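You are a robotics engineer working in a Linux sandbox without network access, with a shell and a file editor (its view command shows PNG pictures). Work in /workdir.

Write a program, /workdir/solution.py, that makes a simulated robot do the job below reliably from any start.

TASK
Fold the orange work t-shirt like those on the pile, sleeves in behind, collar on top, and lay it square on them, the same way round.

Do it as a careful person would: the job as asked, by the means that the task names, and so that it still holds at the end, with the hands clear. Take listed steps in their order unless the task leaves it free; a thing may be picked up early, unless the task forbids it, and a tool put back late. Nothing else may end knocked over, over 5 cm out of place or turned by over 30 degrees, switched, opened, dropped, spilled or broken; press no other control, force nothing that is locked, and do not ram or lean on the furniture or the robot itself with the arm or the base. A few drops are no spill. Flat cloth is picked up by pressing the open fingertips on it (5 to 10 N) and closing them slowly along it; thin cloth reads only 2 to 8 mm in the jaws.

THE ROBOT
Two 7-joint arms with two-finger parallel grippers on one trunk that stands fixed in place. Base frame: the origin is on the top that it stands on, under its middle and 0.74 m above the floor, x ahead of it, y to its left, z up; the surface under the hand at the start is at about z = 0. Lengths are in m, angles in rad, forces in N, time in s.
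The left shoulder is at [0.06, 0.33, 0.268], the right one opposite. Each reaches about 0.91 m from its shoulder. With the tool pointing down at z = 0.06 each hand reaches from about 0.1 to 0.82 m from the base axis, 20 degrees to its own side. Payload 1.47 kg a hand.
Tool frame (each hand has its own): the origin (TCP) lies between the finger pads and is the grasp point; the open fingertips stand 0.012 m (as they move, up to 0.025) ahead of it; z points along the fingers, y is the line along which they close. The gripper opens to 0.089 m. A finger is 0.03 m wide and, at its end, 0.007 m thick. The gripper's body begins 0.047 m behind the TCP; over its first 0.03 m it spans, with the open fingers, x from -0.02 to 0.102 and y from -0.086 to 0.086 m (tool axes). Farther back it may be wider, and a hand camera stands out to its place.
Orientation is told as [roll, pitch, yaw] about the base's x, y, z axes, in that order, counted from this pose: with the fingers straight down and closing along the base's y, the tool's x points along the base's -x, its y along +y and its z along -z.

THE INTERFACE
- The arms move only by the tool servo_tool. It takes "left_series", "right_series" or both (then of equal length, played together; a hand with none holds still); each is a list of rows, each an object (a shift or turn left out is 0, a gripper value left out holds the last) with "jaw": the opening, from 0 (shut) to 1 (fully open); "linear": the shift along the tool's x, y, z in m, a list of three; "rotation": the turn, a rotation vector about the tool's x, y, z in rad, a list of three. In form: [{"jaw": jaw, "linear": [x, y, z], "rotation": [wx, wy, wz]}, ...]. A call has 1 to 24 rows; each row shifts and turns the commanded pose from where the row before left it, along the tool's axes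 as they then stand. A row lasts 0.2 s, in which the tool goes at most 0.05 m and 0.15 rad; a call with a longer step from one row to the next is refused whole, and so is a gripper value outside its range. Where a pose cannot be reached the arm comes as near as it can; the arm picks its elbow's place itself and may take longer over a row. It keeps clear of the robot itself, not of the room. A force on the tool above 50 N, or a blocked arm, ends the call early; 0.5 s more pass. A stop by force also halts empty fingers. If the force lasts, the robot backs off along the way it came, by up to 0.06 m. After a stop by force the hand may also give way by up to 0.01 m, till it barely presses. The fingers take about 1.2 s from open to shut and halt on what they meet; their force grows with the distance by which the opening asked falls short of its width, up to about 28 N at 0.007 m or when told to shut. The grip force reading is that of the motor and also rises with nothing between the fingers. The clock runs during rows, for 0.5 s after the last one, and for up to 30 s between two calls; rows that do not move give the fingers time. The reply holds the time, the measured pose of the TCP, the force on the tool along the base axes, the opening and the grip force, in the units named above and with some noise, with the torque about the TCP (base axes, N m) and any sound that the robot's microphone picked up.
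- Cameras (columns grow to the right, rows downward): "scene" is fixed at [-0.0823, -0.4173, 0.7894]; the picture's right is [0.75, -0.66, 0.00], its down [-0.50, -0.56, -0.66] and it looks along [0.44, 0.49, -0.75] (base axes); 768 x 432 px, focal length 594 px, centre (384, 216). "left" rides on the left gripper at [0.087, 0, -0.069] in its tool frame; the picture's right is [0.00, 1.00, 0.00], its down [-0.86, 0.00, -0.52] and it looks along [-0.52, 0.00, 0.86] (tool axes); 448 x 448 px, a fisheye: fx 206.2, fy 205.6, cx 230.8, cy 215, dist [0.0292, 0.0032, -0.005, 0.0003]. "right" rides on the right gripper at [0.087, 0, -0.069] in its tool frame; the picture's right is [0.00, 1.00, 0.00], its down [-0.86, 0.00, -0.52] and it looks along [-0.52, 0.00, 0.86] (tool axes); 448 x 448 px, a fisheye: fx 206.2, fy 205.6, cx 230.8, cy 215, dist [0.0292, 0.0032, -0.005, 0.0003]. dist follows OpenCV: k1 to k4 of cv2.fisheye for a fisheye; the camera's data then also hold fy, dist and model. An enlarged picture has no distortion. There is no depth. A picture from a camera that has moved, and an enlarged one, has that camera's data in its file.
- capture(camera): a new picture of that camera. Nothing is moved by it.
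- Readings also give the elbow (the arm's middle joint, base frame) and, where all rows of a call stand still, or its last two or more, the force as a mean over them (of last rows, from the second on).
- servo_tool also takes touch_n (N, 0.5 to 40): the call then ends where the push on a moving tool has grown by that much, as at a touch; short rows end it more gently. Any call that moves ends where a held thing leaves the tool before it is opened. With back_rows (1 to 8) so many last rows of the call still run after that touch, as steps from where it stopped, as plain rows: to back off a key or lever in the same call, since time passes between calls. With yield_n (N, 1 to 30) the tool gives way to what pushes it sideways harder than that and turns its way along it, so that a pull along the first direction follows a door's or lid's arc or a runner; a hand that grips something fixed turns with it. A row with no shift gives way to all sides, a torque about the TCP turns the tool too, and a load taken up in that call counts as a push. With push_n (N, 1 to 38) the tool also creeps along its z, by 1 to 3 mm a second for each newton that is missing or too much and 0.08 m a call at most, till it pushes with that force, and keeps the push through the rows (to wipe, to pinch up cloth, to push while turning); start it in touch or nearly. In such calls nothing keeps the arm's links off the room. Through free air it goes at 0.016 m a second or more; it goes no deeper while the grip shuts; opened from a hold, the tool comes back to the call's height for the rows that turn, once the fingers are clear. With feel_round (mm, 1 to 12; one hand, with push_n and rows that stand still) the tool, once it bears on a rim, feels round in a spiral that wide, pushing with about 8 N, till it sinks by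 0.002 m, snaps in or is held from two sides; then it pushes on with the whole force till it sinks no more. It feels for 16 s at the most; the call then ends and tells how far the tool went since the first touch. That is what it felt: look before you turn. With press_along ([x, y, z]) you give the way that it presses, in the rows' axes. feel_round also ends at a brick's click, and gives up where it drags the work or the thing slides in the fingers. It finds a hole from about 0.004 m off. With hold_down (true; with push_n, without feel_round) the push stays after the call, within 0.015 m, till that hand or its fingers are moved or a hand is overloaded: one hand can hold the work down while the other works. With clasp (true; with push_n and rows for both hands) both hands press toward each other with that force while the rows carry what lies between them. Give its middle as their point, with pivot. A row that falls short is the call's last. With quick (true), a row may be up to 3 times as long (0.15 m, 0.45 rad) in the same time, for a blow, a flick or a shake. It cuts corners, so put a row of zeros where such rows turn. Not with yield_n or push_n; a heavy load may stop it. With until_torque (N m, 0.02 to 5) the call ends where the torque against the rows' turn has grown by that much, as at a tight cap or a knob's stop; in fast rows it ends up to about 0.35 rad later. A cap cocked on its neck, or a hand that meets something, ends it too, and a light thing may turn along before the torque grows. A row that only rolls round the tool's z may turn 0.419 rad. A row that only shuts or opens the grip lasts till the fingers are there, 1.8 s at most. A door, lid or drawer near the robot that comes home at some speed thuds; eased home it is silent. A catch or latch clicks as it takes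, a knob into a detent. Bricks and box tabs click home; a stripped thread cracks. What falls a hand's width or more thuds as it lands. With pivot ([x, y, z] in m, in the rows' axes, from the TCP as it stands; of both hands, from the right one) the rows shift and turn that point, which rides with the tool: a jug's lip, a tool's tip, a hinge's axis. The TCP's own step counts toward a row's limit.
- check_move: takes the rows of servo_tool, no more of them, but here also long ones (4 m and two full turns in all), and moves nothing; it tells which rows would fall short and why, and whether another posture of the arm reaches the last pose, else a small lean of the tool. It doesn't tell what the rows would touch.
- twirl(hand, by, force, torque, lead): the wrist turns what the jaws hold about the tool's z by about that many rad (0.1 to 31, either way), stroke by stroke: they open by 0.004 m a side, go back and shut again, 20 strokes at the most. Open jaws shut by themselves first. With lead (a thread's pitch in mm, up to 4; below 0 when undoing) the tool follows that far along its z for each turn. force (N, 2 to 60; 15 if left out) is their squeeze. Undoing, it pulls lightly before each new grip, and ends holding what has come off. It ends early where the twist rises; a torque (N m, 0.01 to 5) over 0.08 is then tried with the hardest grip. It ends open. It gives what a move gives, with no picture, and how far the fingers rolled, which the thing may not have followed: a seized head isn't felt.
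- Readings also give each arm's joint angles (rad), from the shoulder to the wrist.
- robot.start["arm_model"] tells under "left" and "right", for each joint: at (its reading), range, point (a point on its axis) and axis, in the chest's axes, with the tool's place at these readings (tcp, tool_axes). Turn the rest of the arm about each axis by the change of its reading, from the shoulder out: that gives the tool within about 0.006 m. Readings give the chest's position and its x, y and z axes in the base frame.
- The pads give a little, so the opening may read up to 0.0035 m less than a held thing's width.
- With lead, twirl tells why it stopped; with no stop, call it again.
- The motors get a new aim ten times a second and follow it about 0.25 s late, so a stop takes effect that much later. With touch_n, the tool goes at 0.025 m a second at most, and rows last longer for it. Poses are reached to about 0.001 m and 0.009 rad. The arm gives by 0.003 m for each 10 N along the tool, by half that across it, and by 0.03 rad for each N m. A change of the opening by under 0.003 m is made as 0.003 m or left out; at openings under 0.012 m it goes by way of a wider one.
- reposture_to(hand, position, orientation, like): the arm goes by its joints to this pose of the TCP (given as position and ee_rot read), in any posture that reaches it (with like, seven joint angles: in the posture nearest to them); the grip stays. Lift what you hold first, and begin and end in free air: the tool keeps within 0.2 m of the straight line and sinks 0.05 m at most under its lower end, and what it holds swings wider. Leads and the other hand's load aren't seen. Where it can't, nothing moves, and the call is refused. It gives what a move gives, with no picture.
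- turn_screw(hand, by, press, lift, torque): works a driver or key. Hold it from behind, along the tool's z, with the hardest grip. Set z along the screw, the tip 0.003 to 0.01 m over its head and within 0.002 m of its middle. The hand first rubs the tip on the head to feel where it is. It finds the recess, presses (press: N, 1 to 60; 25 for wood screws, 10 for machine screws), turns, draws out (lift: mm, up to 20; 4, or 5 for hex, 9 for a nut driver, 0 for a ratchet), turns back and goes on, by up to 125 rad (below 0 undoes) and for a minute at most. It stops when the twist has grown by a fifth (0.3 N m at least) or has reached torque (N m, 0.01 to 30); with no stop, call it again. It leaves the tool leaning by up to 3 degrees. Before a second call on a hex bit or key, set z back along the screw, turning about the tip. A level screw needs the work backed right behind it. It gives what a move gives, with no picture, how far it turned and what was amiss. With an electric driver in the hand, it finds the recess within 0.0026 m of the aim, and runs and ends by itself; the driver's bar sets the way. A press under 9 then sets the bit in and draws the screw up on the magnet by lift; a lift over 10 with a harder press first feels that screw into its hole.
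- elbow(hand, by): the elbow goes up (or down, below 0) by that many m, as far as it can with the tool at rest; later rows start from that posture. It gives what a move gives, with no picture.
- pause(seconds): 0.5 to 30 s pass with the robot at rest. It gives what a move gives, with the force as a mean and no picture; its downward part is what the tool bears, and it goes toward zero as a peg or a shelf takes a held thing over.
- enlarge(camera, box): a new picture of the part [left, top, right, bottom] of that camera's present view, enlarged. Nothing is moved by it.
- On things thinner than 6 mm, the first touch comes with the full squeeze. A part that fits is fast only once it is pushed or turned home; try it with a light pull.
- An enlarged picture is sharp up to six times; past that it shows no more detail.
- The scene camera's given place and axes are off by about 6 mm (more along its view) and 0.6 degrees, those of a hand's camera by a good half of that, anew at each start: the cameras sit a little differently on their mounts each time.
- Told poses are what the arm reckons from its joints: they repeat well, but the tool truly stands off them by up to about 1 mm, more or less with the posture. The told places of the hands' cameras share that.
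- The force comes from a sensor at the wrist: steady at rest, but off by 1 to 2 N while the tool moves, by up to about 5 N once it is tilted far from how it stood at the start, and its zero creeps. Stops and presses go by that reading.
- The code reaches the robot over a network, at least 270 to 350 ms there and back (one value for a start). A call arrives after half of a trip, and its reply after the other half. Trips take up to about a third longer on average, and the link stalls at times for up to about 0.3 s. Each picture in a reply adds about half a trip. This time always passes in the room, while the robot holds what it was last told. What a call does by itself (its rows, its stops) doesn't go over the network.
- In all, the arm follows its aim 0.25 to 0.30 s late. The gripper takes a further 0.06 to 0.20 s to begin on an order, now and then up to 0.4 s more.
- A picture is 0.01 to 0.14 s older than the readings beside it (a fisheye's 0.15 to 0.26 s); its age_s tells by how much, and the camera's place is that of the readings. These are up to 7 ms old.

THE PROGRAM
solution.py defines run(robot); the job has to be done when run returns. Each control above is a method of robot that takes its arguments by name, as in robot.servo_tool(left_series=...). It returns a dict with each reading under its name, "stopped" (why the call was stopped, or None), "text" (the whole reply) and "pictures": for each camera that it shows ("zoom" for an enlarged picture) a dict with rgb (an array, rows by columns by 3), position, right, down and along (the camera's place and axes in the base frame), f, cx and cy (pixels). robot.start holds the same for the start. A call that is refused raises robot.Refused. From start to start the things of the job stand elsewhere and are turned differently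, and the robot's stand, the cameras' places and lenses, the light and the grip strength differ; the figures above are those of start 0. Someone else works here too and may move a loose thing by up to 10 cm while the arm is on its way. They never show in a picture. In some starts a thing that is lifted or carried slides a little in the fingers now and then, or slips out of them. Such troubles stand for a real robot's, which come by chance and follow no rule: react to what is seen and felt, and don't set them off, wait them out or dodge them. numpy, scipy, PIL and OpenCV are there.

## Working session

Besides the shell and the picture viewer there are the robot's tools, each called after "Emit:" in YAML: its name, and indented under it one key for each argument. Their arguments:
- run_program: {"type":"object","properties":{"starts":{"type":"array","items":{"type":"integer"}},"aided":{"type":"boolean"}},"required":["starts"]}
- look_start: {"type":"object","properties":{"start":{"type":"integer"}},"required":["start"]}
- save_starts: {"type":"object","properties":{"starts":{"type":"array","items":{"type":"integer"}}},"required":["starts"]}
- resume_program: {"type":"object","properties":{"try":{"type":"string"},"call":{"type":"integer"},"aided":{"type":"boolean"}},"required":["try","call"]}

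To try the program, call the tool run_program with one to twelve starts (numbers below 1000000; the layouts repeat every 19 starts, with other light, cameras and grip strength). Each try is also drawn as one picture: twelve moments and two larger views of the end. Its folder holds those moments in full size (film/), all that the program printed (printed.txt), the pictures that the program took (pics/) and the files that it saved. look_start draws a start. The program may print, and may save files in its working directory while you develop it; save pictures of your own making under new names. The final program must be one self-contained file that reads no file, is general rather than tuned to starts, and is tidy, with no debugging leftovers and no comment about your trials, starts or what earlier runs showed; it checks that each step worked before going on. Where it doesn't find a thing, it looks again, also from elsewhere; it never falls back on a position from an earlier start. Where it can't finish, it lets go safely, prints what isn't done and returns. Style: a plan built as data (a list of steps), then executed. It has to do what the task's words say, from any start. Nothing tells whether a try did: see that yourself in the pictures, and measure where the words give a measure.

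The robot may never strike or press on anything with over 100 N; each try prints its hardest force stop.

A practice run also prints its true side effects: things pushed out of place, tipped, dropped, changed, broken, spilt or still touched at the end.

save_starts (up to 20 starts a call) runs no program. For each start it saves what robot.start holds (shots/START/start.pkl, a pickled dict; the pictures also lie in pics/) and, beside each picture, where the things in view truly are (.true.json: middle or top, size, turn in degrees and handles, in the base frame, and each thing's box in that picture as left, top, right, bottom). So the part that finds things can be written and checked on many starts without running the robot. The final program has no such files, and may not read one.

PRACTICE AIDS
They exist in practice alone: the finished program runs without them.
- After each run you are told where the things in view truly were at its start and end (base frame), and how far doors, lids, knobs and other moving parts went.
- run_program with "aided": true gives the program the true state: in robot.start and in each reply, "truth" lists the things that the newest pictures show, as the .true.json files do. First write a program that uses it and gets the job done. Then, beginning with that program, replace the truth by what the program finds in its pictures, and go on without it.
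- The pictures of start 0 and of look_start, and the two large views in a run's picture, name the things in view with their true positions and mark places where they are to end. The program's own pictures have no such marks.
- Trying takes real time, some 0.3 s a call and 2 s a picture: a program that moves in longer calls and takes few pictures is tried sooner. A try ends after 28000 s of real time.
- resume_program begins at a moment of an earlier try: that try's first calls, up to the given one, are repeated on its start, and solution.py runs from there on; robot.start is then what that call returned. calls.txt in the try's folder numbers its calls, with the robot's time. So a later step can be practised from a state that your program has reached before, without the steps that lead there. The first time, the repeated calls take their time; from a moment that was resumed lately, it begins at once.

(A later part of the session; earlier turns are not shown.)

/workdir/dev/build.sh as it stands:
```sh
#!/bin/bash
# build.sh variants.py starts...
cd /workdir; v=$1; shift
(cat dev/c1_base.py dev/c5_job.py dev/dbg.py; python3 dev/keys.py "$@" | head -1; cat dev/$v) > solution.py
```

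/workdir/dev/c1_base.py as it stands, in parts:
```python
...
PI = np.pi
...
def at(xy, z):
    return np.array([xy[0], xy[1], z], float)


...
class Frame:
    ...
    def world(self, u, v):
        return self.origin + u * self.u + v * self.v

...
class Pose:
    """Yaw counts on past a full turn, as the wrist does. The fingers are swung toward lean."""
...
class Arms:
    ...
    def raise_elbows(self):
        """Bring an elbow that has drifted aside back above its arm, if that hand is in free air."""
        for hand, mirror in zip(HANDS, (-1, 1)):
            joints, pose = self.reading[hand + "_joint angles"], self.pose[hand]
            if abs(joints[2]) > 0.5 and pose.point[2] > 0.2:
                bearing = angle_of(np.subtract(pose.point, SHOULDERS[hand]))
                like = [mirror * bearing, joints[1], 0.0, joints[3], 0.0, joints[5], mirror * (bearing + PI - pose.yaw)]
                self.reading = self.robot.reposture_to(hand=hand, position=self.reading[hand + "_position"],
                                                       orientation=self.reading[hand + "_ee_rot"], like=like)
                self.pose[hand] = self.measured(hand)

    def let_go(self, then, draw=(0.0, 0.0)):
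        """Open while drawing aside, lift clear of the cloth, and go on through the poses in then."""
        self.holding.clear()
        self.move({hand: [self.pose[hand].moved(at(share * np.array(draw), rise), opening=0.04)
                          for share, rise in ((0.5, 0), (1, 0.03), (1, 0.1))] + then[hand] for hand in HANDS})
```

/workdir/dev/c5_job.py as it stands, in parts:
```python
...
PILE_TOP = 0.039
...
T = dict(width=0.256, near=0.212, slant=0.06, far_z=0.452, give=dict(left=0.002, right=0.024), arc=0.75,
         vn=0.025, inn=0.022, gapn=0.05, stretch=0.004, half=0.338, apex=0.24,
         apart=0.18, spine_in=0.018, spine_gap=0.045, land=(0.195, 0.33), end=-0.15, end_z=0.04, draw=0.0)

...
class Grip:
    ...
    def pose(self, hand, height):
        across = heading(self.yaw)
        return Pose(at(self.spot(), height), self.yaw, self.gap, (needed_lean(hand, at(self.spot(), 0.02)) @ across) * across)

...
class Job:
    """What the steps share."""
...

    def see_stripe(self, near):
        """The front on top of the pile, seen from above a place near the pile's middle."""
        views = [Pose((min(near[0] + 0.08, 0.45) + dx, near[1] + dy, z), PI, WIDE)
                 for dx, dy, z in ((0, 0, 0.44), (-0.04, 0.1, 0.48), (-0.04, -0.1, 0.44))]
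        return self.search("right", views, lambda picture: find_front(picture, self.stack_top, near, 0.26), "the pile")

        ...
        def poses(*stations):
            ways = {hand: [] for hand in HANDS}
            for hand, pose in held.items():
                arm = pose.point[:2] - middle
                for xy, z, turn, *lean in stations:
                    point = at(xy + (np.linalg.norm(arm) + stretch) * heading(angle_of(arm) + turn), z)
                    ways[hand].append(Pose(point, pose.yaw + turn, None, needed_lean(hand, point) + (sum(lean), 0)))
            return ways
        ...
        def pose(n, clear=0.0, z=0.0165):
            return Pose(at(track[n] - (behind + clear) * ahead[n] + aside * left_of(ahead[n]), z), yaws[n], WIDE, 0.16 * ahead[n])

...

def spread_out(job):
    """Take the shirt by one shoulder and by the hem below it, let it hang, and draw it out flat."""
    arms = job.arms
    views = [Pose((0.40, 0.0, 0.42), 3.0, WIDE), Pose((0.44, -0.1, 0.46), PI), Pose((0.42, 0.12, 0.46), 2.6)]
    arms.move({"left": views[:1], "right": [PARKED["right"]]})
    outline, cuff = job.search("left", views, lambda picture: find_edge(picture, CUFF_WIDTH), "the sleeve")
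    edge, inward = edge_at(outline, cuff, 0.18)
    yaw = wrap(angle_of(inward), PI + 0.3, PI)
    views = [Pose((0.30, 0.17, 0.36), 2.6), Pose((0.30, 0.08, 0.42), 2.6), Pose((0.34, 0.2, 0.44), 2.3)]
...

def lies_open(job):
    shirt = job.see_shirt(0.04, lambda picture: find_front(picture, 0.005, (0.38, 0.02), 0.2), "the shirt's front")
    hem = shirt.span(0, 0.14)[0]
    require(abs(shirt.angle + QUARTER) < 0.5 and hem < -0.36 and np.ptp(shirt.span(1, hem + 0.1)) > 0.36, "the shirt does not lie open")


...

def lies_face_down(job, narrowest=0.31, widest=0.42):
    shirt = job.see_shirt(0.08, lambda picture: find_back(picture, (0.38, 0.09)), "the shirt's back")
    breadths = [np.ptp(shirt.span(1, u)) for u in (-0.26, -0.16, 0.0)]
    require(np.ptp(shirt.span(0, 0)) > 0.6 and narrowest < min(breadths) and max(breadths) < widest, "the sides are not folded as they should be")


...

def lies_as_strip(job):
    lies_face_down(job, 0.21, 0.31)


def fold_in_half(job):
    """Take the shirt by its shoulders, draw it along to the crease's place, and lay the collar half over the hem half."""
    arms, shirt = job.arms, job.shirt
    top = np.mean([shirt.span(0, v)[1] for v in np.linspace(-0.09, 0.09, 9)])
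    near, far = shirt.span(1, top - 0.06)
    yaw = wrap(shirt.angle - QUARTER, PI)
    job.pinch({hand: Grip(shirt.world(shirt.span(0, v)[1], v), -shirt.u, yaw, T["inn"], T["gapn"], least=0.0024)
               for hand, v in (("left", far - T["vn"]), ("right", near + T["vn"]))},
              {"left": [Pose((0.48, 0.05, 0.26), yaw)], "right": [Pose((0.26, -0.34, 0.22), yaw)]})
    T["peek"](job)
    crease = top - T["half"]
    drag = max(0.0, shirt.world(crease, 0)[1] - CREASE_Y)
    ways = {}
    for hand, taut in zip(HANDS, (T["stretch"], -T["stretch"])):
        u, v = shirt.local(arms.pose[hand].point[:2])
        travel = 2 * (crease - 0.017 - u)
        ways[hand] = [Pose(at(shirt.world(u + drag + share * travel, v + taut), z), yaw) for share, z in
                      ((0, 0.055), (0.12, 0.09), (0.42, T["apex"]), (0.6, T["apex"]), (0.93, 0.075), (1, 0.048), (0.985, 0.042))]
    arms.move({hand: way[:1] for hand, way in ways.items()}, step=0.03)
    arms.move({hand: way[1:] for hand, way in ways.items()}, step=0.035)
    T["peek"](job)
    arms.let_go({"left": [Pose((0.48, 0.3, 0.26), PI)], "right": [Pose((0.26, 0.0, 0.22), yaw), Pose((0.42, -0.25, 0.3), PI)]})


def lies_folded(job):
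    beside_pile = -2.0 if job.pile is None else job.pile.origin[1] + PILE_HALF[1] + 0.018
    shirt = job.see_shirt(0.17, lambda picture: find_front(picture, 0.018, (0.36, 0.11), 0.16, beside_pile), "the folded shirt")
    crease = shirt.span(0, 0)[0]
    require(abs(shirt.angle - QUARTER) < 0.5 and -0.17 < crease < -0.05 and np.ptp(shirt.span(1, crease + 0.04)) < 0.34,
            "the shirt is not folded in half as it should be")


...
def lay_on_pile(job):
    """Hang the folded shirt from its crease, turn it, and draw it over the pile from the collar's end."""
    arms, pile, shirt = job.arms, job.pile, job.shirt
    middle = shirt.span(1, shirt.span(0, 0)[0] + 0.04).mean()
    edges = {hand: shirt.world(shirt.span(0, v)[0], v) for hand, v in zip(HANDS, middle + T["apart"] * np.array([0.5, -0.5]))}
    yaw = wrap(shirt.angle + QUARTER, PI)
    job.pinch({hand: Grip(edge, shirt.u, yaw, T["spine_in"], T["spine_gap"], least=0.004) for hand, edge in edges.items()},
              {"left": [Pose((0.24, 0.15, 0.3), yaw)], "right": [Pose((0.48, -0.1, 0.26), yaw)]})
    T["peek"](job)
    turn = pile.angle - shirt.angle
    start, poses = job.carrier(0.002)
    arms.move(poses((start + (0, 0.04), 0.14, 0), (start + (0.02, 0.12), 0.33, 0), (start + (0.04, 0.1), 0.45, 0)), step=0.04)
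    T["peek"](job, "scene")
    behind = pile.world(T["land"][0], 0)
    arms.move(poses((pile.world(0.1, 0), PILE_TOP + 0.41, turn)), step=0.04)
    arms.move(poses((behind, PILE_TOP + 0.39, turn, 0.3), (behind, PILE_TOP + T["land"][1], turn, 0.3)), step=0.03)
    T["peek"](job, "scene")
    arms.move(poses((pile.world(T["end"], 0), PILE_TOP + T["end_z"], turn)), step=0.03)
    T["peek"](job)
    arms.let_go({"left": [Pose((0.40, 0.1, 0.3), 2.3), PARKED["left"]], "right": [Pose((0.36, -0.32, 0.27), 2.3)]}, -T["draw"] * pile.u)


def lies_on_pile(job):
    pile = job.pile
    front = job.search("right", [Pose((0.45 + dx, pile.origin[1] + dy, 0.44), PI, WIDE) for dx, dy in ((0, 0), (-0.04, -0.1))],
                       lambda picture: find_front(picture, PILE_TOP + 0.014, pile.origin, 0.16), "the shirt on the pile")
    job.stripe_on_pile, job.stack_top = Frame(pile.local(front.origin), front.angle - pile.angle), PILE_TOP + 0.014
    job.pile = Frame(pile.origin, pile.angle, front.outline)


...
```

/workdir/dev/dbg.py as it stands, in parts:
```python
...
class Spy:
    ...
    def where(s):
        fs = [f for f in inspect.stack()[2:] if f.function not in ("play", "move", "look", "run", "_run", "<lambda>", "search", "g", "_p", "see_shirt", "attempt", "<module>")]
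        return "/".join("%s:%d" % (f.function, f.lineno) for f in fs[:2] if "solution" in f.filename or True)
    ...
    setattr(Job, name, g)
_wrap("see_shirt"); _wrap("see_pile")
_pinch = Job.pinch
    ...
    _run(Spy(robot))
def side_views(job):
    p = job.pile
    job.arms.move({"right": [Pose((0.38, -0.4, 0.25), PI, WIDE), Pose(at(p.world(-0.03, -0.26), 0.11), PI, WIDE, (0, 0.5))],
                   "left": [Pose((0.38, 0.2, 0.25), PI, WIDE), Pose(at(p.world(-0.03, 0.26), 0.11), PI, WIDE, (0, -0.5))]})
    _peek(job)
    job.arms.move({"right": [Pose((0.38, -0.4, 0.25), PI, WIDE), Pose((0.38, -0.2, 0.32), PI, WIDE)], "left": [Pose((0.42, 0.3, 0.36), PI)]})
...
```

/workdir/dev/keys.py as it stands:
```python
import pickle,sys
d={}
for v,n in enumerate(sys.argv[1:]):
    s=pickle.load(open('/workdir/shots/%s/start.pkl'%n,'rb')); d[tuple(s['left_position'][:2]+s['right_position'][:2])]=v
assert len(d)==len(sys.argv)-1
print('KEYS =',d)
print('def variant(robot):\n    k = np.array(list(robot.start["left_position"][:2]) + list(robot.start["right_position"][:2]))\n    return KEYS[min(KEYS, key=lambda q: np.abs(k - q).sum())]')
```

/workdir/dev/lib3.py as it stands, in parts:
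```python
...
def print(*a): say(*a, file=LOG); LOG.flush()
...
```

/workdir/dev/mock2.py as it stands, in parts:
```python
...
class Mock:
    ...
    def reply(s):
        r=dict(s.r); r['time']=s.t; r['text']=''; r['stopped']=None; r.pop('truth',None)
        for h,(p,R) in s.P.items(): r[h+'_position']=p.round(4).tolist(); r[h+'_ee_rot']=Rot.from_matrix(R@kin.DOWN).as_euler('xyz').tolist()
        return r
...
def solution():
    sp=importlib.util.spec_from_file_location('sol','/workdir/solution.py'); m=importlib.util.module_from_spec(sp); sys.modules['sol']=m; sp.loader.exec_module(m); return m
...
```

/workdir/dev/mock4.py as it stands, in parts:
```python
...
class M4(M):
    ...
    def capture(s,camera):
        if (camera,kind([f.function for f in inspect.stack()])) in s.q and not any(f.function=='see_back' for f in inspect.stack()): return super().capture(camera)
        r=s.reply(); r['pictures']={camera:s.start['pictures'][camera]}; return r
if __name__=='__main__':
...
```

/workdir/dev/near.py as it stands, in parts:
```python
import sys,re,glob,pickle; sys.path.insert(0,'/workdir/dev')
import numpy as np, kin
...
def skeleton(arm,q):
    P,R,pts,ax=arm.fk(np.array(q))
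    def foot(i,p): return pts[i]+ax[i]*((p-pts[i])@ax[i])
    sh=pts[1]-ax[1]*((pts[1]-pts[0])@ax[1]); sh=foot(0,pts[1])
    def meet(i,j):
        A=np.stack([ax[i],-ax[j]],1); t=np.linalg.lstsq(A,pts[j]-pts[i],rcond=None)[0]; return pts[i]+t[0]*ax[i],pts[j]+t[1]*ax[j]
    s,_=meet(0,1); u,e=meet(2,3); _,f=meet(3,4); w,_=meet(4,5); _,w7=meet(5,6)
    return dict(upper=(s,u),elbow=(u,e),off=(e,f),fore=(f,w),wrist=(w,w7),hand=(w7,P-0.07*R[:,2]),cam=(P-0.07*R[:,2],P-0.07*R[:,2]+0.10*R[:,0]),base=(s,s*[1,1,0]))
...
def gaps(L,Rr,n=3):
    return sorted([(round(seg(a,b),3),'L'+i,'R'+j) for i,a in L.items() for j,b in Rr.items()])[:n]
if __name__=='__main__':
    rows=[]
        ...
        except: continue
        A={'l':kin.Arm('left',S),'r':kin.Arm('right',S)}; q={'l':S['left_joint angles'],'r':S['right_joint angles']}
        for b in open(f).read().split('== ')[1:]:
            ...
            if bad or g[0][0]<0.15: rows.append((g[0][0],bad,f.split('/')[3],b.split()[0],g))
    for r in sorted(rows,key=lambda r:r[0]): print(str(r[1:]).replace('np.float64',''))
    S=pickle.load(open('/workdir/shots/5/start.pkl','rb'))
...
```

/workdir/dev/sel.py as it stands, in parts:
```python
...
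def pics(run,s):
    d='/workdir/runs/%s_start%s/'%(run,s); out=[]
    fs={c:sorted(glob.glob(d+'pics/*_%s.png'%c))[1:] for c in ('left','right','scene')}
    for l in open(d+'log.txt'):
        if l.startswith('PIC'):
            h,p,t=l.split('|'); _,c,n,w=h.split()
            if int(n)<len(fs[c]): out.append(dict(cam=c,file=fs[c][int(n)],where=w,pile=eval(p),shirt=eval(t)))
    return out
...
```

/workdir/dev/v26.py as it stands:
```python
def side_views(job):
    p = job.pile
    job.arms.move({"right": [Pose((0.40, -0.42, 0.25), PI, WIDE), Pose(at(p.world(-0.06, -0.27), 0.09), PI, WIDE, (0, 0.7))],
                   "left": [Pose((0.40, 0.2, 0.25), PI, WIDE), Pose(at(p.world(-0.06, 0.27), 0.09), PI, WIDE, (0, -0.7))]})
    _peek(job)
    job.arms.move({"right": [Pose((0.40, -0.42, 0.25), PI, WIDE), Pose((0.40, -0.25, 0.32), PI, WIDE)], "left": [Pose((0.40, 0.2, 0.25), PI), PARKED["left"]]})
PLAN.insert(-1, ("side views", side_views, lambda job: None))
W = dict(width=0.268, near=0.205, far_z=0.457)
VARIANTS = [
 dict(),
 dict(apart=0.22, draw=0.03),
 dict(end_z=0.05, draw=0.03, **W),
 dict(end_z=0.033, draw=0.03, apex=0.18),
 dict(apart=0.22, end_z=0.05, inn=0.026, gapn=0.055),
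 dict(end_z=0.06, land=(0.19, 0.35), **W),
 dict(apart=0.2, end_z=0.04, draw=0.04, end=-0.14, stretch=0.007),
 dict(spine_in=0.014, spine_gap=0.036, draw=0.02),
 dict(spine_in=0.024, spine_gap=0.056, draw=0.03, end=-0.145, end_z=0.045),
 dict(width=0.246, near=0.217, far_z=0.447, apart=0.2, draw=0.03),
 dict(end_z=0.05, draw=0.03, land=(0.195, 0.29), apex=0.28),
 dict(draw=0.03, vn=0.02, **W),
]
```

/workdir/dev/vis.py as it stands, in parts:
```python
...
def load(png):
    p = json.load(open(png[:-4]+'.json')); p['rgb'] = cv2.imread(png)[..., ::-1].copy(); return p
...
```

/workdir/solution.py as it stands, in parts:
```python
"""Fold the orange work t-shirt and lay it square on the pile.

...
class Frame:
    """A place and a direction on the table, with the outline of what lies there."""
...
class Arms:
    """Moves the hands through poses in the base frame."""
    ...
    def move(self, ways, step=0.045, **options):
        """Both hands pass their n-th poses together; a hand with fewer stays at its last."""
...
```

```bash
cd /workdir; cat > dev/mock6.py <<'E'
# replays the overview pictures of a recorded run through the present solution.py (geometry and checks only)
import sys; sys.path.insert(0,'/workdir/dev')
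from mock4 import *
import near
class M6(M4):
    def capture(s,camera):
        st=[f.function for f in inspect.stack()]; r=s.reply()
        if '_peek' in st or 'pinch' in st or camera=='scene': f=None
        else:
            k=next(k for k in ('lies_folded','lies_as_strip','lies_face_down','lies_open','spread_out','lies_on_pile','see_pile') if k in st)
            q=s.q[k]; f=q.pop(0) if len(q)>1 else q[0]
        r['pictures']={camera:vis.load(f) if f else s.start['pictures'][camera]}; return r
    def reposture_to(s,**k): return s.reply()
def feed(run,n):
    P=sel.pics(run,n); w=lambda pat:[p['file'] for p in P if __import__('re').search(pat,p['where'])]
    B=w('see_back'); S=w('see_stripe')
    return dict(spread_out=w('^spread_out'),lies_open=w('see_shirt'),lies_face_down=B[:1],lies_as_strip=B[1:2],lies_folded=B[2:],see_pile=S[:2],lies_on_pile=S[-1:])
def reach3(m):
    arms={h:kin.Arm(h,m.start) for h in ('left','right')}; q={h:np.array(m.start[h+'_joint angles']) for h in arms}; bad={}
    offs=[(0.125,0,-0.07),(0,0.075,-0.06),(0,-0.075,-0.06),(0.102,0.03,-0.05),(0.102,-0.03,-0.05),(0,0,0),(0,0,-0.15),(0,0,-0.27)]
    for c,P in m.trace:
        E={}
        for h,(p,R) in P.items():
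            q0=q[h].copy(); q0[0]+=0.1*q0[2]; q0[2]*=0.9; q[h],E[h]=arms[h].ik(p,R,q0)
        g=near.gaps(*[near.skeleton(arms[h],q[h]) for h in ('left','right')],n=1)[0]
        for h,(p,R) in P.items():
            far=max((p+R@np.array(o))[0] for o in offs)
            if E[h]>0.003 or far>0.645 or abs(q[h][6])>2.95 or g[0]<(0.076 if 'cam' in g[1]+g[2] else 0.125):
                bad.setdefault((c,m.names[c],h),[]).append((p.round(2).tolist(),round(E[h],3),round(far,3),round(q[h][6],1),g))
    for k,v in bad.items(): print('  REACH',k,len(v),str(max(v,key=lambda t:t[1]+t[2]-t[4][0])).replace('np.float64',''))
if __name__=='__main__':
    run,n=sys.argv[1],int(sys.argv[2])
    for v in sys.argv[3:] or ['0']:
        m=M6(n,[]); m.q=feed(run,n); m.names={}
        sol=solution(); sol.KEYS={(0,0,0,0):int(v)}; sol.share_of_cloth=lambda *a,**k:0.5; sol.Arms.width=lambda s,h:0.009
        sp=sol.Job.see_pile
        def see_pile(s,near):
            if s.home is None: return sp(s,near)
            try: s.see_stripe(near)
            except sol.Trouble: pass
            s.pile=sol.Frame(near,0.0,np.zeros((3,2))); return s.pile
        sol.Job.see_pile=see_pile
        ss=sol.Job.search
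        def search(s,hand,views,find,what):
            if what=='the pile' and s.home is not None: s.arms.move({hand:views[:1]}); return None
            return ss(s,hand,views,find,what)
        sol.Job.search=search
        sol.run(m); print('calls',m.calls,'time',m.t); reach3(m); print(''.join(l for l in open('log.txt') if l[:4] in('SEEN','PINC')))
E
dev/build.sh v26.py 0 1 6 12 14 15 16 7 9 18 10 8; python3 dev/mock6.py 024 3 0; python3 dev/mock6.py 024 4 1 | head -20; python3 dev/mock6.py 024 7 2 | head -20
```

```text
Traceback (most recent call last):
  File "/workdir/dev/mock6.py", line 35, in <module>
    sol=solution(); sol.KEYS={(0,0,0,0):int(v)}; sol.share_of_cloth=lambda *a,**k:0.5; sol.Arms.width=lambda s,h:0.009
  File "/workdir/dev/mock2.py", line 38, in solution
    sp=importlib.util.spec_from_file_location('sol','/workdir/solution.py'); m=importlib.util.module_from_spec(sp); sys.modules['sol']=m; sp.loader.exec_module(m); return m
                                                                                                                                          ~~~~~~~~~~~~~~~~~~~~~^^^
  File "/workdir/solution.py", line 831, in <module>
    PLAN.insert([n for n, s in enumerate(PLAN) if s[1] is fold_onto_pile][0] + 1, ("side views", side_views))
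                                                          ^^^^^^^^^^^^^^
NameError: name 'fold_onto_pile' is not defined
Traceback (most recent call last):
  File "/workdir/dev/mock6.py", line 35, in <module>
    sol=solution(); sol.KEYS={(0,0,0,0):int(v)}; sol.share_of_cloth=lambda *a,**k:0.5; sol.Arms.width=lambda s,h:0.009
  File "/workdir/dev/mock2.py", line 38, in solution
    sp=importlib.util.spec_from_file_location('sol','/workdir/solution.py'); m=importlib.util.module_from_spec(sp); sys.modules['sol']=m; sp.loader.exec_module(m); return m
                                                                                                                                          ~~~~~~~~~~~~~~~~~~~~~^^^
  File "/workdir/solution.py", line 831, in <module>
    PLAN.insert([n for n, s in enumerate(PLAN) if s[1] is fold_onto_pile][0] + 1, ("side views", side_views))
                                                          ^^^^^^^^^^^^^^
NameError: name 'fold_onto_pile' is not defined
Traceback (most recent call last):
  File "/workdir/dev/mock6.py", line 35, in <module>
    sol=solution(); sol.KEYS={(0,0,0,0):int(v)}; sol.share_of_cloth=lambda *a,**k:0.5; sol.Arms.width=lambda s,h:0.009
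  File "/workdir/dev/mock2.py", line 38, in solution
    sp=importlib.util.spec_from_file_location('sol','/workdir/solution.py'); m=importlib.util.module_from_spec(sp); sys.modules['sol']=m; sp.loader.exec_module(m); return m
                                                                                                                                          ~~~~~~~~~~~~~~~~~~~~~^^^
  File "/workdir/solution.py", line 831, in <module>
    PLAN.insert([n for n, s in enumerate(PLAN) if s[1] is fold_onto_pile][0] + 1, ("side views", side_views))
                                                          ^^^^^^^^^^^^^^
NameError: name 'fold_onto_pile' is not defined
```

```bash
cd /workdir; python3 - <<'E'
s=open('dev/dbg.py').read()
s=s[:s.index('def side_views')]
open('dev/dbg.py','w').write(s)
E
dev/build.sh v26.py 0 1 6 12 14 15 16 7 9 18 10 8; python3 dev/mock6.py 024 3 0; python3 dev/mock6.py 024 4 1 | head -20; python3 dev/mock6.py 024 7 2 | head -20
```

```text
variant 0 {}
calls 73 time 207.05
  REACH (18, 'turn_over', 'left') 1 ([0.62, 0.4, 0.45], (0.0), (0.646), (-1.8), ((0.503), 'Lcam', 'Rcam'))
  REACH (22, 'pinch/fold_far_side', 'right') 3 ([0.58, -0.15, 0.14], (0.0), (0.65), (2.0), ((0.438), 'Lcam', 'Rcam'))
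  REACH (23, 'press_and_shut/pinch/fold_far_side', 'right') 5 ([0.58, -0.15, 0.06], (0.0), (0.65), (2.0), ((0.438), 'Lcam', 'Rcam'))
  REACH (24, 'press_and_shut/pinch/fold_far_side', 'right') 8 ([0.58, -0.15, 0.02], (0.0), (0.65), (2.0), ((0.438), 'Lcam', 'Rcam'))
  REACH (33, 'fold_in_half', 'left') 4 ([0.47, 0.21, 0.14], (0.0), (0.598), (0.2), ((0.122), 'Lfore', 'Rhand'))
  REACH (33, 'fold_in_half', 'right') 4 ([0.24, 0.21, 0.14], (0.0), (0.36), (1.4), ((0.122), 'Lfore', 'Rhand'))
  REACH (34, 'let_go/fold_in_half', 'left') 3 ([0.48, 0.32, 0.14], (0.0), (0.603), (-0.0), ((0.11), 'Lfore', 'Rhand'))
  REACH (34, 'let_go/fold_in_half', 'right') 3 ([0.24, 0.33, 0.14], (0.0), (0.365), (1.4), ((0.11), 'Lfore', 'Rhand'))
  REACH (53, 'lay_on_pile', 'left') 2 ([0.31, 0.14, 0.45], (0.0), (0.434), (0.7), ((0.072), 'Lcam', 'Rhand'))
  REACH (53, 'lay_on_pile', 'right') 2 ([0.49, 0.13, 0.45], (0.0), (0.596), (0.8), ((0.072), 'Lcam', 'Rhand'))
  REACH (54, 'lay_on_pile', 'left') 9 ([0.42, -0.01, 0.45], (0.0), (0.499), (-0.2), ((0.055), 'Lcam', 'Rhand'))
  REACH (54, 'lay_on_pile', 'right') 9 ([0.49, 0.02, 0.45], (0.0), (0.594), (1.0), ((0.049), 'Lcam', 'Rhand'))
PINCH {'right': ([0.363, -0.246], 'fix 0.000', None)}
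PINCH {'left': ([0.198, -0.149], 'fix 0.000', None)}
SEEN see_shirt [0.374, 0.019] -87.6 deg box [-0.43, -0.218] [0.254, 0.247]
PINCH {'left': ([0.498, 0.41], 'fix 0.000', [-0.385, 0.14]), 'right': ([0.51, -0.184], 'fix 0.000', [0.209, 0.127])}
SEEN see_shirt [0.397, 0.082] -90.5 deg box [-0.347, -0.207] [0.344, 0.21]
PINCH {'left': ([0.566, 0.384], 'fix 0.000', [-0.303, 0.166]), 'right': ([0.575, -0.153], 'fix 0.000', [0.234, 0.18])}
SEEN see_shirt [0.352, 0.085] -92.4 deg box [-0.343, -0.154] [0.343, 0.148]
PINCH {'left': ([0.451, -0.218], 'fix 0.000', [0.299, 0.112]), 'right': ([0.222, -0.202], 'fix 0.000', [0.293, -0.118])}
SEEN see_shirt [0.361, 0.119] 91.0 deg box [-0.115, -0.168] [0.241, 0.152]
SEEN see_pile [0.21, -0.583] -4.4 deg box [-0.169, -0.135] [0.177, 0.136]
SEEN see_pile [0.209, -0.583] -4.4 deg box [-0.17, -0.135] [0.176, 0.138]
SEEN see_shirt [0.361, 0.119] 91.0 deg box [-0.115, -0.168] [0.24, 0.152]
PINCH {'left': ([0.271, 0.038], 'fix 0.000', [-0.079, 0.091]), 'right': ([0.452, 0.028], 'fix 0.000', [-0.092, -0.089])}

variant 1 {'apart': 0.22, 'draw': 0.03}
calls 69 time 199.64999999999998
  REACH (18, 'turn_over', 'left') 1 ([0.62, 0.4, 0.45], (0.0), (0.646), (-1.8), ((0.506), 'Lcam', 'Rcam'))
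  REACH (22, 'pinch/fold_far_side', 'right') 3 ([0.58, -0.14, 0.14], (0.0), (0.65), (2.0), ((0.42), 'Lcam', 'Rcam'))
  REACH (23, 'press_and_shut/pinch/fold_far_side', 'right') 5 ([0.58, -0.14, 0.06], (0.0), (0.65), (2.0), ((0.42), 'Lcam', 'Rcam'))
  REACH (24, 'press_and_shut/pinch/fold_far_side', 'right') 8 ([0.58, -0.14, 0.02], (0.0), (0.65), (2.0), ((0.42), 'Lcam', 'Rcam'))
  REACH (31, 'fold_in_half', 'left') 1 ([0.42, -0.32, 0.06], (0.0), (0.54), (1.0), ((0.108), 'Lwrist', 'Rhand'))
  REACH (31, 'fold_in_half', 'right') 1 ([0.19, -0.3, 0.06], (0.0), (0.336), (0.3), ((0.108), 'Lwrist', 'Rhand'))
  REACH (33, 'fold_in_half', 'left') 7 ([0.46, 0.23, 0.12], (0.0), (0.584), (0.2), ((0.118), 'Lfore', 'Rhand'))
  REACH (33, 'fold_in_half', 'right') 7 ([0.23, 0.24, 0.12], (0.0), (0.355), (1.4), ((0.118), 'Lfore', 'Rhand'))
  REACH (34, 'let_go/fold_in_half', 'left') 3 ([0.46, 0.32, 0.14], (0.0), (0.59), (-0.0), ((0.104), 'Lfore', 'Rhand'))
  REACH (34, 'let_go/fold_in_half', 'right') 3 ([0.24, 0.33, 0.14], (0.0), (0.361), (1.4), ((0.104), 'Lfore', 'Rhand'))
  REACH (55, 'lay_on_pile', 'left') 1 ([0.36, 0.05, 0.45], (0.0), (0.455), (0.1), ((0.075), 'Lcam', 'Rhand'))
  REACH (55, 'lay_on_pile', 'right') 1 ([0.49, -0.05, 0.45], (0.0), (0.579), (1.2), ((0.075), 'Lcam', 'Rhand'))
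PINCH {'right': ([0.392, -0.165], 'fix 0.000', None)}
PINCH {'left': ([0.18, -0.161], 'fix 0.000', None)}
SEEN see_shirt [0.369, 0.021] -88.6 deg box [-0.42, -0.214] [0.249, 0.251]
PINCH {'left': ([0.505, 0.414], 'fix 0.000', [-0.389, 0.145]), 'right': ([0.494, -0.184], 'fix 0.000', [0.208, 0.119])}
SEEN see_shirt [0.381, 0.08] -90.0 deg box [-0.349, -0.213] [0.342, 0.231]
PINCH {'left': ([0.558, 0.379], 'fix 0.000', [-0.299, 0.176]), 'right': ([0.575, -0.14], 'fix 0.000', [0.22, 0.194])}
variant 2 {'end_z': 0.05, 'draw': 0.03, 'width': 0.268, 'near': 0.205, 'far_z': 0.457}
calls 72 time 205.59999999999994
  REACH (18, 'turn_over', 'left') 1 ([0.62, 0.4, 0.46], (0.0), (0.645), (-1.8), ((0.503), 'Lcam', 'Rcam'))
  REACH (22, 'pinch/fold_far_side', 'right') 3 ([0.57, -0.16, 0.14], (0.0), (0.645), (2.0), ((0.442), 'Lcam', 'Rcam'))
  REACH (23, 'press_and_shut/pinch/fold_far_side', 'right') 5 ([0.57, -0.16, 0.06], (0.0), (0.645), (2.0), ((0.442), 'Lcam', 'Rcam'))
  REACH (24, 'press_and_shut/pinch/fold_far_side', 'right') 8 ([0.57, -0.16, 0.02], (0.0), (0.645), (2.0), ((0.442), 'Lcam', 'Rcam'))
  REACH (31, 'fold_in_half', 'left') 1 ([0.43, -0.32, 0.06], (0.0), (0.548), (1.0), ((0.113), 'Lwrist', 'Rhand'))
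  REACH (31, 'fold_in_half', 'right') 1 ([0.2, -0.3, 0.06], (0.0), (0.338), (0.3), ((0.113), 'Lwrist', 'Rhand'))
  REACH (33, 'fold_in_half', 'left') 3 ([0.46, 0.21, 0.14], (0.0), (0.585), (0.3), ((0.123), 'Lfore', 'Rhand'))
  REACH (33, 'fold_in_half', 'right') 3 ([0.22, 0.21, 0.14], (0.0), (0.348), (1.4), ((0.123), 'Lfore', 'Rhand'))
  REACH (34, 'let_go/fold_in_half', 'left') 3 ([0.47, 0.32, 0.14], (0.0), (0.591), (-0.0), ((0.109), 'Lfore', 'Rhand'))
  REACH (34, 'let_go/fold_in_half', 'right') 3 ([0.23, 0.32, 0.14], (0.0), (0.354), (1.4), ((0.109), 'Lfore', 'Rhand'))
  REACH (52, 'lay_on_pile', 'left') 2 ([0.28, 0.15, 0.45], (0.0), (0.401), (0.6), ((0.073), 'Lcam', 'Rhand'))
  REACH (52, 'lay_on_pile', 'right') 2 ([0.46, 0.13, 0.45], (0.0), (0.567), (1.0), ((0.073), 'Lcam', 'Rhand'))
  REACH (53, 'lay_on_pile', 'left') 8 ([0.44, -0.04, 0.45], (0.0), (0.494), (-0.4), ((0.07), 'Lcam', 'Rhand'))
  REACH (53, 'lay_on_pile', 'right') 8 ([0.47, 0.01, 0.45], (0.0), (0.567), (1.2), ((0.052), 'Lcam', 'Rhand'))
PINCH {'right': ([0.353, -0.149], 'fix 0.000', None)}
PINCH {'left': ([0.16, -0.161], 'fix 0.000', None)}
SEEN see_shirt [0.386, 0.02] -88.9 deg box [-0.421, -0.228] [0.249, 0.242]
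PINCH {'left': ([0.521, 0.418], 'fix 0.000', [-0.395, 0.142]), 'right': ([0.521, -0.176], 'fix 0.000', [0.199, 0.131])}
```

```bash
cd /workdir; python3 - <<'E'
import sys,re,pickle; sys.path.insert(0,'dev')
import near,kin,numpy as np
S=pickle.load(open('shots/3/start.pkl','rb')); A=kin.Arm('left',S),kin.Arm('right',S)
for l in open('runs/025_start3/printed.txt'):
    m=re.findall(r'\[[^\]]+\]',l)
    if len(m)==4 and ' ok ' in l and re.match('y |sep 0.1[86]|drag|apex|hang|turn|land|end',l):
        print(l.split(' ok')[0],str(near.gaps(near.skeleton(A[0],eval(m[2])),near.skeleton(A[1],eval(m[3])))).replace('np.float64',''))
for ql,qr in (([-0.17,0.05,0.38,2.44,-0.02,0.66,-1.39],[1.58,0.66,-0.34,1.57,0.24,0.97,-0.36]),([-0.31,0.05,0.47,2.48,-0.04,0.62,0.14],[1.2,0.73,0.17,1.45,-0.14,0.98,1.46]),([-0.26,0.13,0.32,2.52,-0.1,0.49,0.08],[1.26,0.92,0.1,1.2,-0.1,1.02,1.42])):
    print(str(near.gaps(near.skeleton(A[0],ql),near.skeleton(A[1],qr),9)).replace('np.float64',''))
E
```

```text
sep 0.18 [((0.08), 'Lcam', 'Rcam'), ((0.08), 'Lcam', 'Rhand'), ((0.153), 'Lhand', 'Rfore')]
sep 0.16 [((0.066), 'Lcam', 'Rcam'), ((0.066), 'Lcam', 'Rhand'), ((0.144), 'Lhand', 'Rfore')]
sep 0.18 [((0.079), 'Lcam', 'Rcam'), ((0.079), 'Lcam', 'Rhand'), ((0.154), 'Lhand', 'Rfore')]
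sep 0.16 [((0.067), 'Lcam', 'Rcam'), ((0.067), 'Lcam', 'Rhand'), ((0.144), 'Lhand', 'Rfore')]
hang 0.200 [((0.088), 'Lcam', 'Rhand'), ((0.09), 'Lcam', 'Rcam'), ((0.152), 'Lhand', 'Rwrist')]
turn [((0.123), 'Lcam', 'Rhand'), ((0.124), 'Lcam', 'Rcam'), ((0.2), 'Lcam', 'Rwrist')]
land [((0.119), 'Lcam', 'Rhand'), ((0.12), 'Lcam', 'Rcam'), ((0.201), 'Lcam', 'Rwrist')]
end [((0.102), 'Lcam', 'Rcam'), ((0.102), 'Lcam', 'Rhand'), ((0.185), 'Lhand', 'Rfore')]
hang 0.180 [((0.066), 'Lcam', 'Rcam'), ((0.066), 'Lcam', 'Rhand'), ((0.135), 'Lhand', 'Rwrist')]
turn [((0.104), 'Lcam', 'Rhand'), ((0.106), 'Lcam', 'Rcam'), ((0.189), 'Lcam', 'Rwrist')]
land [((0.1), 'Lcam', 'Rhand'), ((0.101), 'Lcam', 'Rcam'), ((0.19), 'Lcam', 'Rwrist')]
end [((0.079), 'Lcam', 'Rcam'), ((0.079), 'Lcam', 'Rhand'), ((0.171), 'Lhand', 'Rwrist')]
hang 0.165 [((0.061), 'Lcam', 'Rhand'), ((0.062), 'Lcam', 'Rcam'), ((0.136), 'Lhand', 'Rwrist')]
turn [((0.09), 'Lcam', 'Rhand'), ((0.092), 'Lcam', 'Rcam'), ((0.181), 'Lcam', 'Rwrist')]
land [((0.09), 'Lcam', 'Rhand'), ((0.091), 'Lcam', 'Rcam'), ((0.187), 'Lhand', 'Rcam')]
end [((0.066), 'Lcam', 'Rcam'), ((0.066), 'Lcam', 'Rhand'), ((0.162), 'Lhand', 'Rhand')]
drag [((0.084), 'Lcam', 'Rcam'), ((0.084), 'Lhand', 'Rcam'), ((0.106), 'Lhand', 'Rhand')]
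apex [((0.1), 'Lcam', 'Rcam'), ((0.1), 'Lhand', 'Rcam'), ((0.138), 'Lfore', 'Rhand')]
y 0.26 [((0.101), 'Lcam', 'Rcam'), ((0.101), 'Lhand', 'Rcam'), ((0.104), 'Lfore', 'Rhand')]
y 0.30 [((0.106), 'Lcam', 'Rcam'), ((0.106), 'Lfore', 'Rhand'), ((0.106), 'Lfore', 'Rwrist')]
y 0.33 [((0.098), 'Lcam', 'Rcam'), ((0.098), 'Lhand', 'Rcam'), ((0.104), 'Lfore', 'Rhand')]
y 0.36 [((0.1), 'Lcam', 'Rcam'), ((0.1), 'Lhand', 'Rcam'), ((0.108), 'Lfore', 'Rhand')]
drag [((0.087), 'Lcam', 'Rcam'), ((0.087), 'Lhand', 'Rcam'), ((0.125), 'Lhand', 'Rhand')]
apex [((0.098), 'Lcam', 'Rcam'), ((0.098), 'Lhand', 'Rcam'), ((0.137), 'Lfore', 'Rhand')]
y 0.26 [((0.1), 'Lcam', 'Rcam'), ((0.1), 'Lhand', 'Rcam'), ((0.103), 'Lfore', 'Rhand')]
y 0.30 [((0.103), 'Lcam', 'Rcam'), ((0.103), 'Lhand', 'Rcam'), ((0.105), 'Lfore', 'Rhand')]
y 0.33 [((0.099), 'Lcam', 'Rcam'), ((0.099), 'Lhand', 'Rcam'), ((0.103), 'Lfore', 'Rhand')]
y 0.36 [((0.099), 'Lcam', 'Rcam'), ((0.099), 'Lhand', 'Rcam'), ((0.109), 'Lfore', 'Rhand')]
drag [((0.082), 'Lcam', 'Rcam'), ((0.082), 'Lhand', 'Rcam'), ((0.132), 'Lhand', 'Rhand')]
apex [((0.102), 'Lcam', 'Rcam'), ((0.102), 'Lhand', 'Rcam'), ((0.142), 'Lfore', 'Rhand')]
y 0.26 [((0.1), 'Lcam', 'Rcam'), ((0.1), 'Lfore', 'Rhand'), ((0.1), 'Lfore', 'Rwrist')]
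y 0.30 [((0.101), 'Lcam', 'Rcam'), ((0.101), 'Lhand', 'Rcam'), ((0.103), 'Lfore', 'Rhand')]
y 0.33 [((0.099), 'Lcam', 'Rcam'), ((0.099), 'Lhand', 'Rcam'), ((0.103), 'Lfore', 'Rhand')]
y 0.36 [((0.1), 'Lcam', 'Rcam'), ((0.1), 'Lhand', 'Rcam'), ((0.111), 'Lfore', 'Rhand')]
[((0.14), 'Lfore', 'Rhand'), ((0.14), 'Lfore', 'Rwrist'), ((0.16), 'Lbase', 'Rcam'), ((0.168), 'Lupper', 'Rhand'), ((0.168), 'Lupper', 'Rwrist'), ((0.171), 'Lbase', 'Rhand'), ((0.172), 'Lwrist', 'Rhand'), ((0.172), 'Lwrist', 'Rwrist'), ((0.182), 'Lbase', 'Rwrist')]
[((0.14), 'Lfore', 'Rhand'), ((0.14), 'Lfore', 'Rwrist'), ((0.144), 'Lcam', 'Rcam'), ((0.144), 'Lhand', 'Rcam'), ((0.157), 'Lupper', 'Rhand'), ((0.157), 'Lupper', 'Rwrist'), ((0.16), 'Lbase', 'Rcam'), ((0.16), 'Lbase', 'Rhand'), ((0.168), 'Lbase', 'Rwrist')]
[((0.132), 'Lcam', 'Rcam'), ((0.132), 'Lhand', 'Rcam'), ((0.134), 'Lfore', 'Rhand'), ((0.134), 'Lfore', 'Rwrist'), ((0.155), 'Lwrist', 'Rhand'), ((0.155), 'Lwrist', 'Rwrist'), ((0.159), 'Lupper', 'Rwrist'), ((0.161), 'Lupper', 'Rhand'), ((0.163), 'Lfore', 'Rfore')]
```

```bash
cd /workdir; python3 - <<'E'
s=open('dev/c1_base.py').read()
s=s.replace('if abs(joints[2]) > 0.5 and pose.point[2] > 0.2:','if abs(joints[2] - 0.3) > 0.4 and pose.point[2] > 0.2:')
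s=s.replace('like = [mirror * bearing, joints[1], 0.0, joints[3], 0.0, joints[5], mirror * (bearing + PI - pose.yaw)]','like = [mirror * bearing - 0.3, joints[1], 0.3, joints[3], 0.0, joints[5], mirror * (bearing + PI - pose.yaw)]')
s=s.replace('((0.5, 0), (1, 0.03), (1, 0.1))','((0.5, 0), (1, 0.03), (1, 0.08))')
open('dev/c1_base.py','w').write(s)
s=open('dev/c5_job.py').read()
s=s.replace('''    arms.move(poses((start + (0, 0.04), 0.14, 0), (start + (0.02, 0.12), 0.33, 0), (start + (0.04, 0.1), 0.45, 0)), step=0.04)
''','''    hung, over = start + (0, 0.07), pile.world(0.1, 0)
    arms.move(poses((start + (0, 0.04), 0.14, 0), (start + (0, 0.11), 0.33, 0), (hung, 0.44, 0)), step=0.04)
''')
s=s.replace('''    arms.move(poses((pile.world(0.1, 0), PILE_TOP + 0.41, turn)), step=0.04)
''','''    arms.move(poses(*[(hung + share * (over - hung), 0.44, share * turn) for share in np.linspace(0, 1, 15)[1:]]))
''')
s=s.replace('''        ways[hand] = [Pose(at(shirt.world(u + drag + share * travel, v + taut), z), yaw) for share, z in
                      ((0, 0.055), (0.12, 0.09), (0.42, T["apex"]), (0.6, T["apex"]), (0.93, 0.075), (1, 0.048), (0.985, 0.042))]
''','''        ways[hand] = [Pose(at(shirt.world(u + drag + share * travel, v + taut), z), yaw, lean=(-0.15, 0) if hand == "left" and share > 0.5 else None)
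                      for share, z in ((0, 0.055), (0.12, 0.09), (0.42, T["apex"]), (0.6, T["apex"]), (0.93, 0.075), (1, 0.048), (0.985, 0.042))]
''')
s=s.replace('apart=0.18,','apart=0.184,')
s=s.replace('''"right": [Pose((0.26, 0.0, 0.22), yaw), Pose((0.42, -0.25, 0.3), PI)]})''','''"right": [Pose((0.24, 0.0, 0.2), yaw), Pose((0.42, -0.25, 0.3), PI)]})''').replace('''{"left": [Pose((0.48, 0.3, 0.26), PI)], "right": [Pose((0.24''','''{"left": [Pose((0.50, 0.3, 0.26), PI)], "right": [Pose((0.24''')
open('dev/c5_job.py','w').write(s)
E
sed -i 's/q0\[0\]+=0.1\*q0\[2\]; q0\[2\]\*=0.9/q0[0]+=0.1*(q0[2]-0.3); q0[2]=0.3+0.9*(q0[2]-0.3)/' dev/mock6.py
dev/build.sh v26.py 0 1 6 12 14 15 16 7 9 18 10 8; python3 dev/mock6.py 024 3 0 | grep -v "SEEN\|PINCH"; python3 dev/mock6.py 024 4 1 | grep -v "PINCH";  python3 dev/mock6.py 024 7 2 | grep -v "PINCH"
```

```text
variant 0 {}
calls 73 time 207.45000000000002
  REACH (18, 'turn_over', 'left') 1 ([0.62, 0.4, 0.45], (0.0), (0.646), (-1.8), ((0.503), 'Lcam', 'Rcam'))
  REACH (22, 'pinch/fold_far_side', 'right') 3 ([0.58, -0.15, 0.14], (0.0), (0.65), (2.1), ((0.438), 'Lcam', 'Rcam'))
  REACH (23, 'press_and_shut/pinch/fold_far_side', 'right') 5 ([0.58, -0.15, 0.06], (0.0), (0.65), (2.1), ((0.438), 'Lcam', 'Rcam'))
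  REACH (24, 'press_and_shut/pinch/fold_far_side', 'right') 8 ([0.58, -0.15, 0.02], (0.0), (0.65), (2.1), ((0.438), 'Lcam', 'Rcam'))

variant 1 {'apart': 0.22, 'draw': 0.03}
calls 69 time 200.45
  REACH (18, 'turn_over', 'left') 1 ([0.62, 0.4, 0.45], (0.0), (0.646), (-1.8), ((0.506), 'Lcam', 'Rcam'))
  REACH (22, 'pinch/fold_far_side', 'right') 3 ([0.58, -0.14, 0.14], (0.0), (0.65), (2.1), ((0.42), 'Lcam', 'Rcam'))
  REACH (23, 'press_and_shut/pinch/fold_far_side', 'right') 5 ([0.58, -0.14, 0.06], (0.0), (0.65), (2.2), ((0.42), 'Lcam', 'Rcam'))
  REACH (24, 'press_and_shut/pinch/fold_far_side', 'right') 8 ([0.58, -0.14, 0.02], (0.0), (0.65), (2.2), ((0.42), 'Lcam', 'Rcam'))
SEEN see_shirt [0.369, 0.021] -88.6 deg box [-0.42, -0.214] [0.249, 0.251]
SEEN see_shirt [0.381, 0.08] -90.0 deg box [-0.349, -0.213] [0.342, 0.231]
SEEN see_shirt [0.334, 0.086] -93.8 deg box [-0.34, -0.144] [0.34, 0.142]
SEEN see_shirt [0.333, 0.137] 87.7 deg box [-0.12, -0.159] [0.206, 0.137]
SEEN see_pile [0.3, -0.689] 8.0 deg box [-0.173, -0.138] [0.18, 0.142]
SEEN see_pile [0.301, -0.687] 8.0 deg box [-0.172, -0.139] [0.18, 0.139]
SEEN see_shirt [0.333, 0.137] 87.7 deg box [-0.12, -0.159] [0.206, 0.137]

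variant 2 {'end_z': 0.05, 'draw': 0.03, 'width': 0.268, 'near': 0.205, 'far_z': 0.457}
calls 72 time 206.39999999999995
  REACH (18, 'turn_over', 'left') 1 ([0.62, 0.4, 0.46], (0.0), (0.645), (-1.8), ((0.503), 'Lcam', 'Rcam'))
  REACH (22, 'pinch/fold_far_side', 'right') 3 ([0.57, -0.16, 0.14], (0.0), (0.645), (2.1), ((0.442), 'Lcam', 'Rcam'))
  REACH (23, 'press_and_shut/pinch/fold_far_side', 'right') 5 ([0.57, -0.16, 0.06], (0.0), (0.645), (2.1), ((0.442), 'Lcam', 'Rcam'))
  REACH (24, 'press_and_shut/pinch/fold_far_side', 'right') 8 ([0.57, -0.16, 0.02], (0.0), (0.645), (2.1), ((0.442), 'Lcam', 'Rcam'))
  REACH (63, 'shove/return_pile', 'right') 1 ([0.26, -0.4, 0.02], (0.006), (0.336), (-1.5), ((0.608), 'Lfore', 'Relbow'))
  REACH (64, 'shove/return_pile', 'right') 1 ([0.26, -0.4, 0.06], (0.006), (0.336), (-1.7), ((0.62), 'Lcam', 'Rhand'))
SEEN see_shirt [0.386, 0.02] -88.9 deg box [-0.421, -0.228] [0.249, 0.242]
SEEN see_shirt [0.384, 0.079] -90.2 deg box [-0.347, -0.211] [0.342, 0.216]
SEEN see_shirt [0.338, 0.084] -93.0 deg box [-0.345, -0.153] [0.342, 0.146]
SEEN see_shirt [0.334, 0.136] 83.8 deg box [-0.122, -0.155] [0.241, 0.147]
SEEN see_pile [0.234, -0.591] 8.1 deg box [-0.169, -0.136] [0.175, 0.135]
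SEEN see_pile [0.234, -0.591] 8.1 deg box [-0.169, -0.136] [0.174, 0.135]
SEEN see_shirt [0.334, 0.136] 83.8 deg box [-0.122, -0.155] [0.241, 0.147]
```

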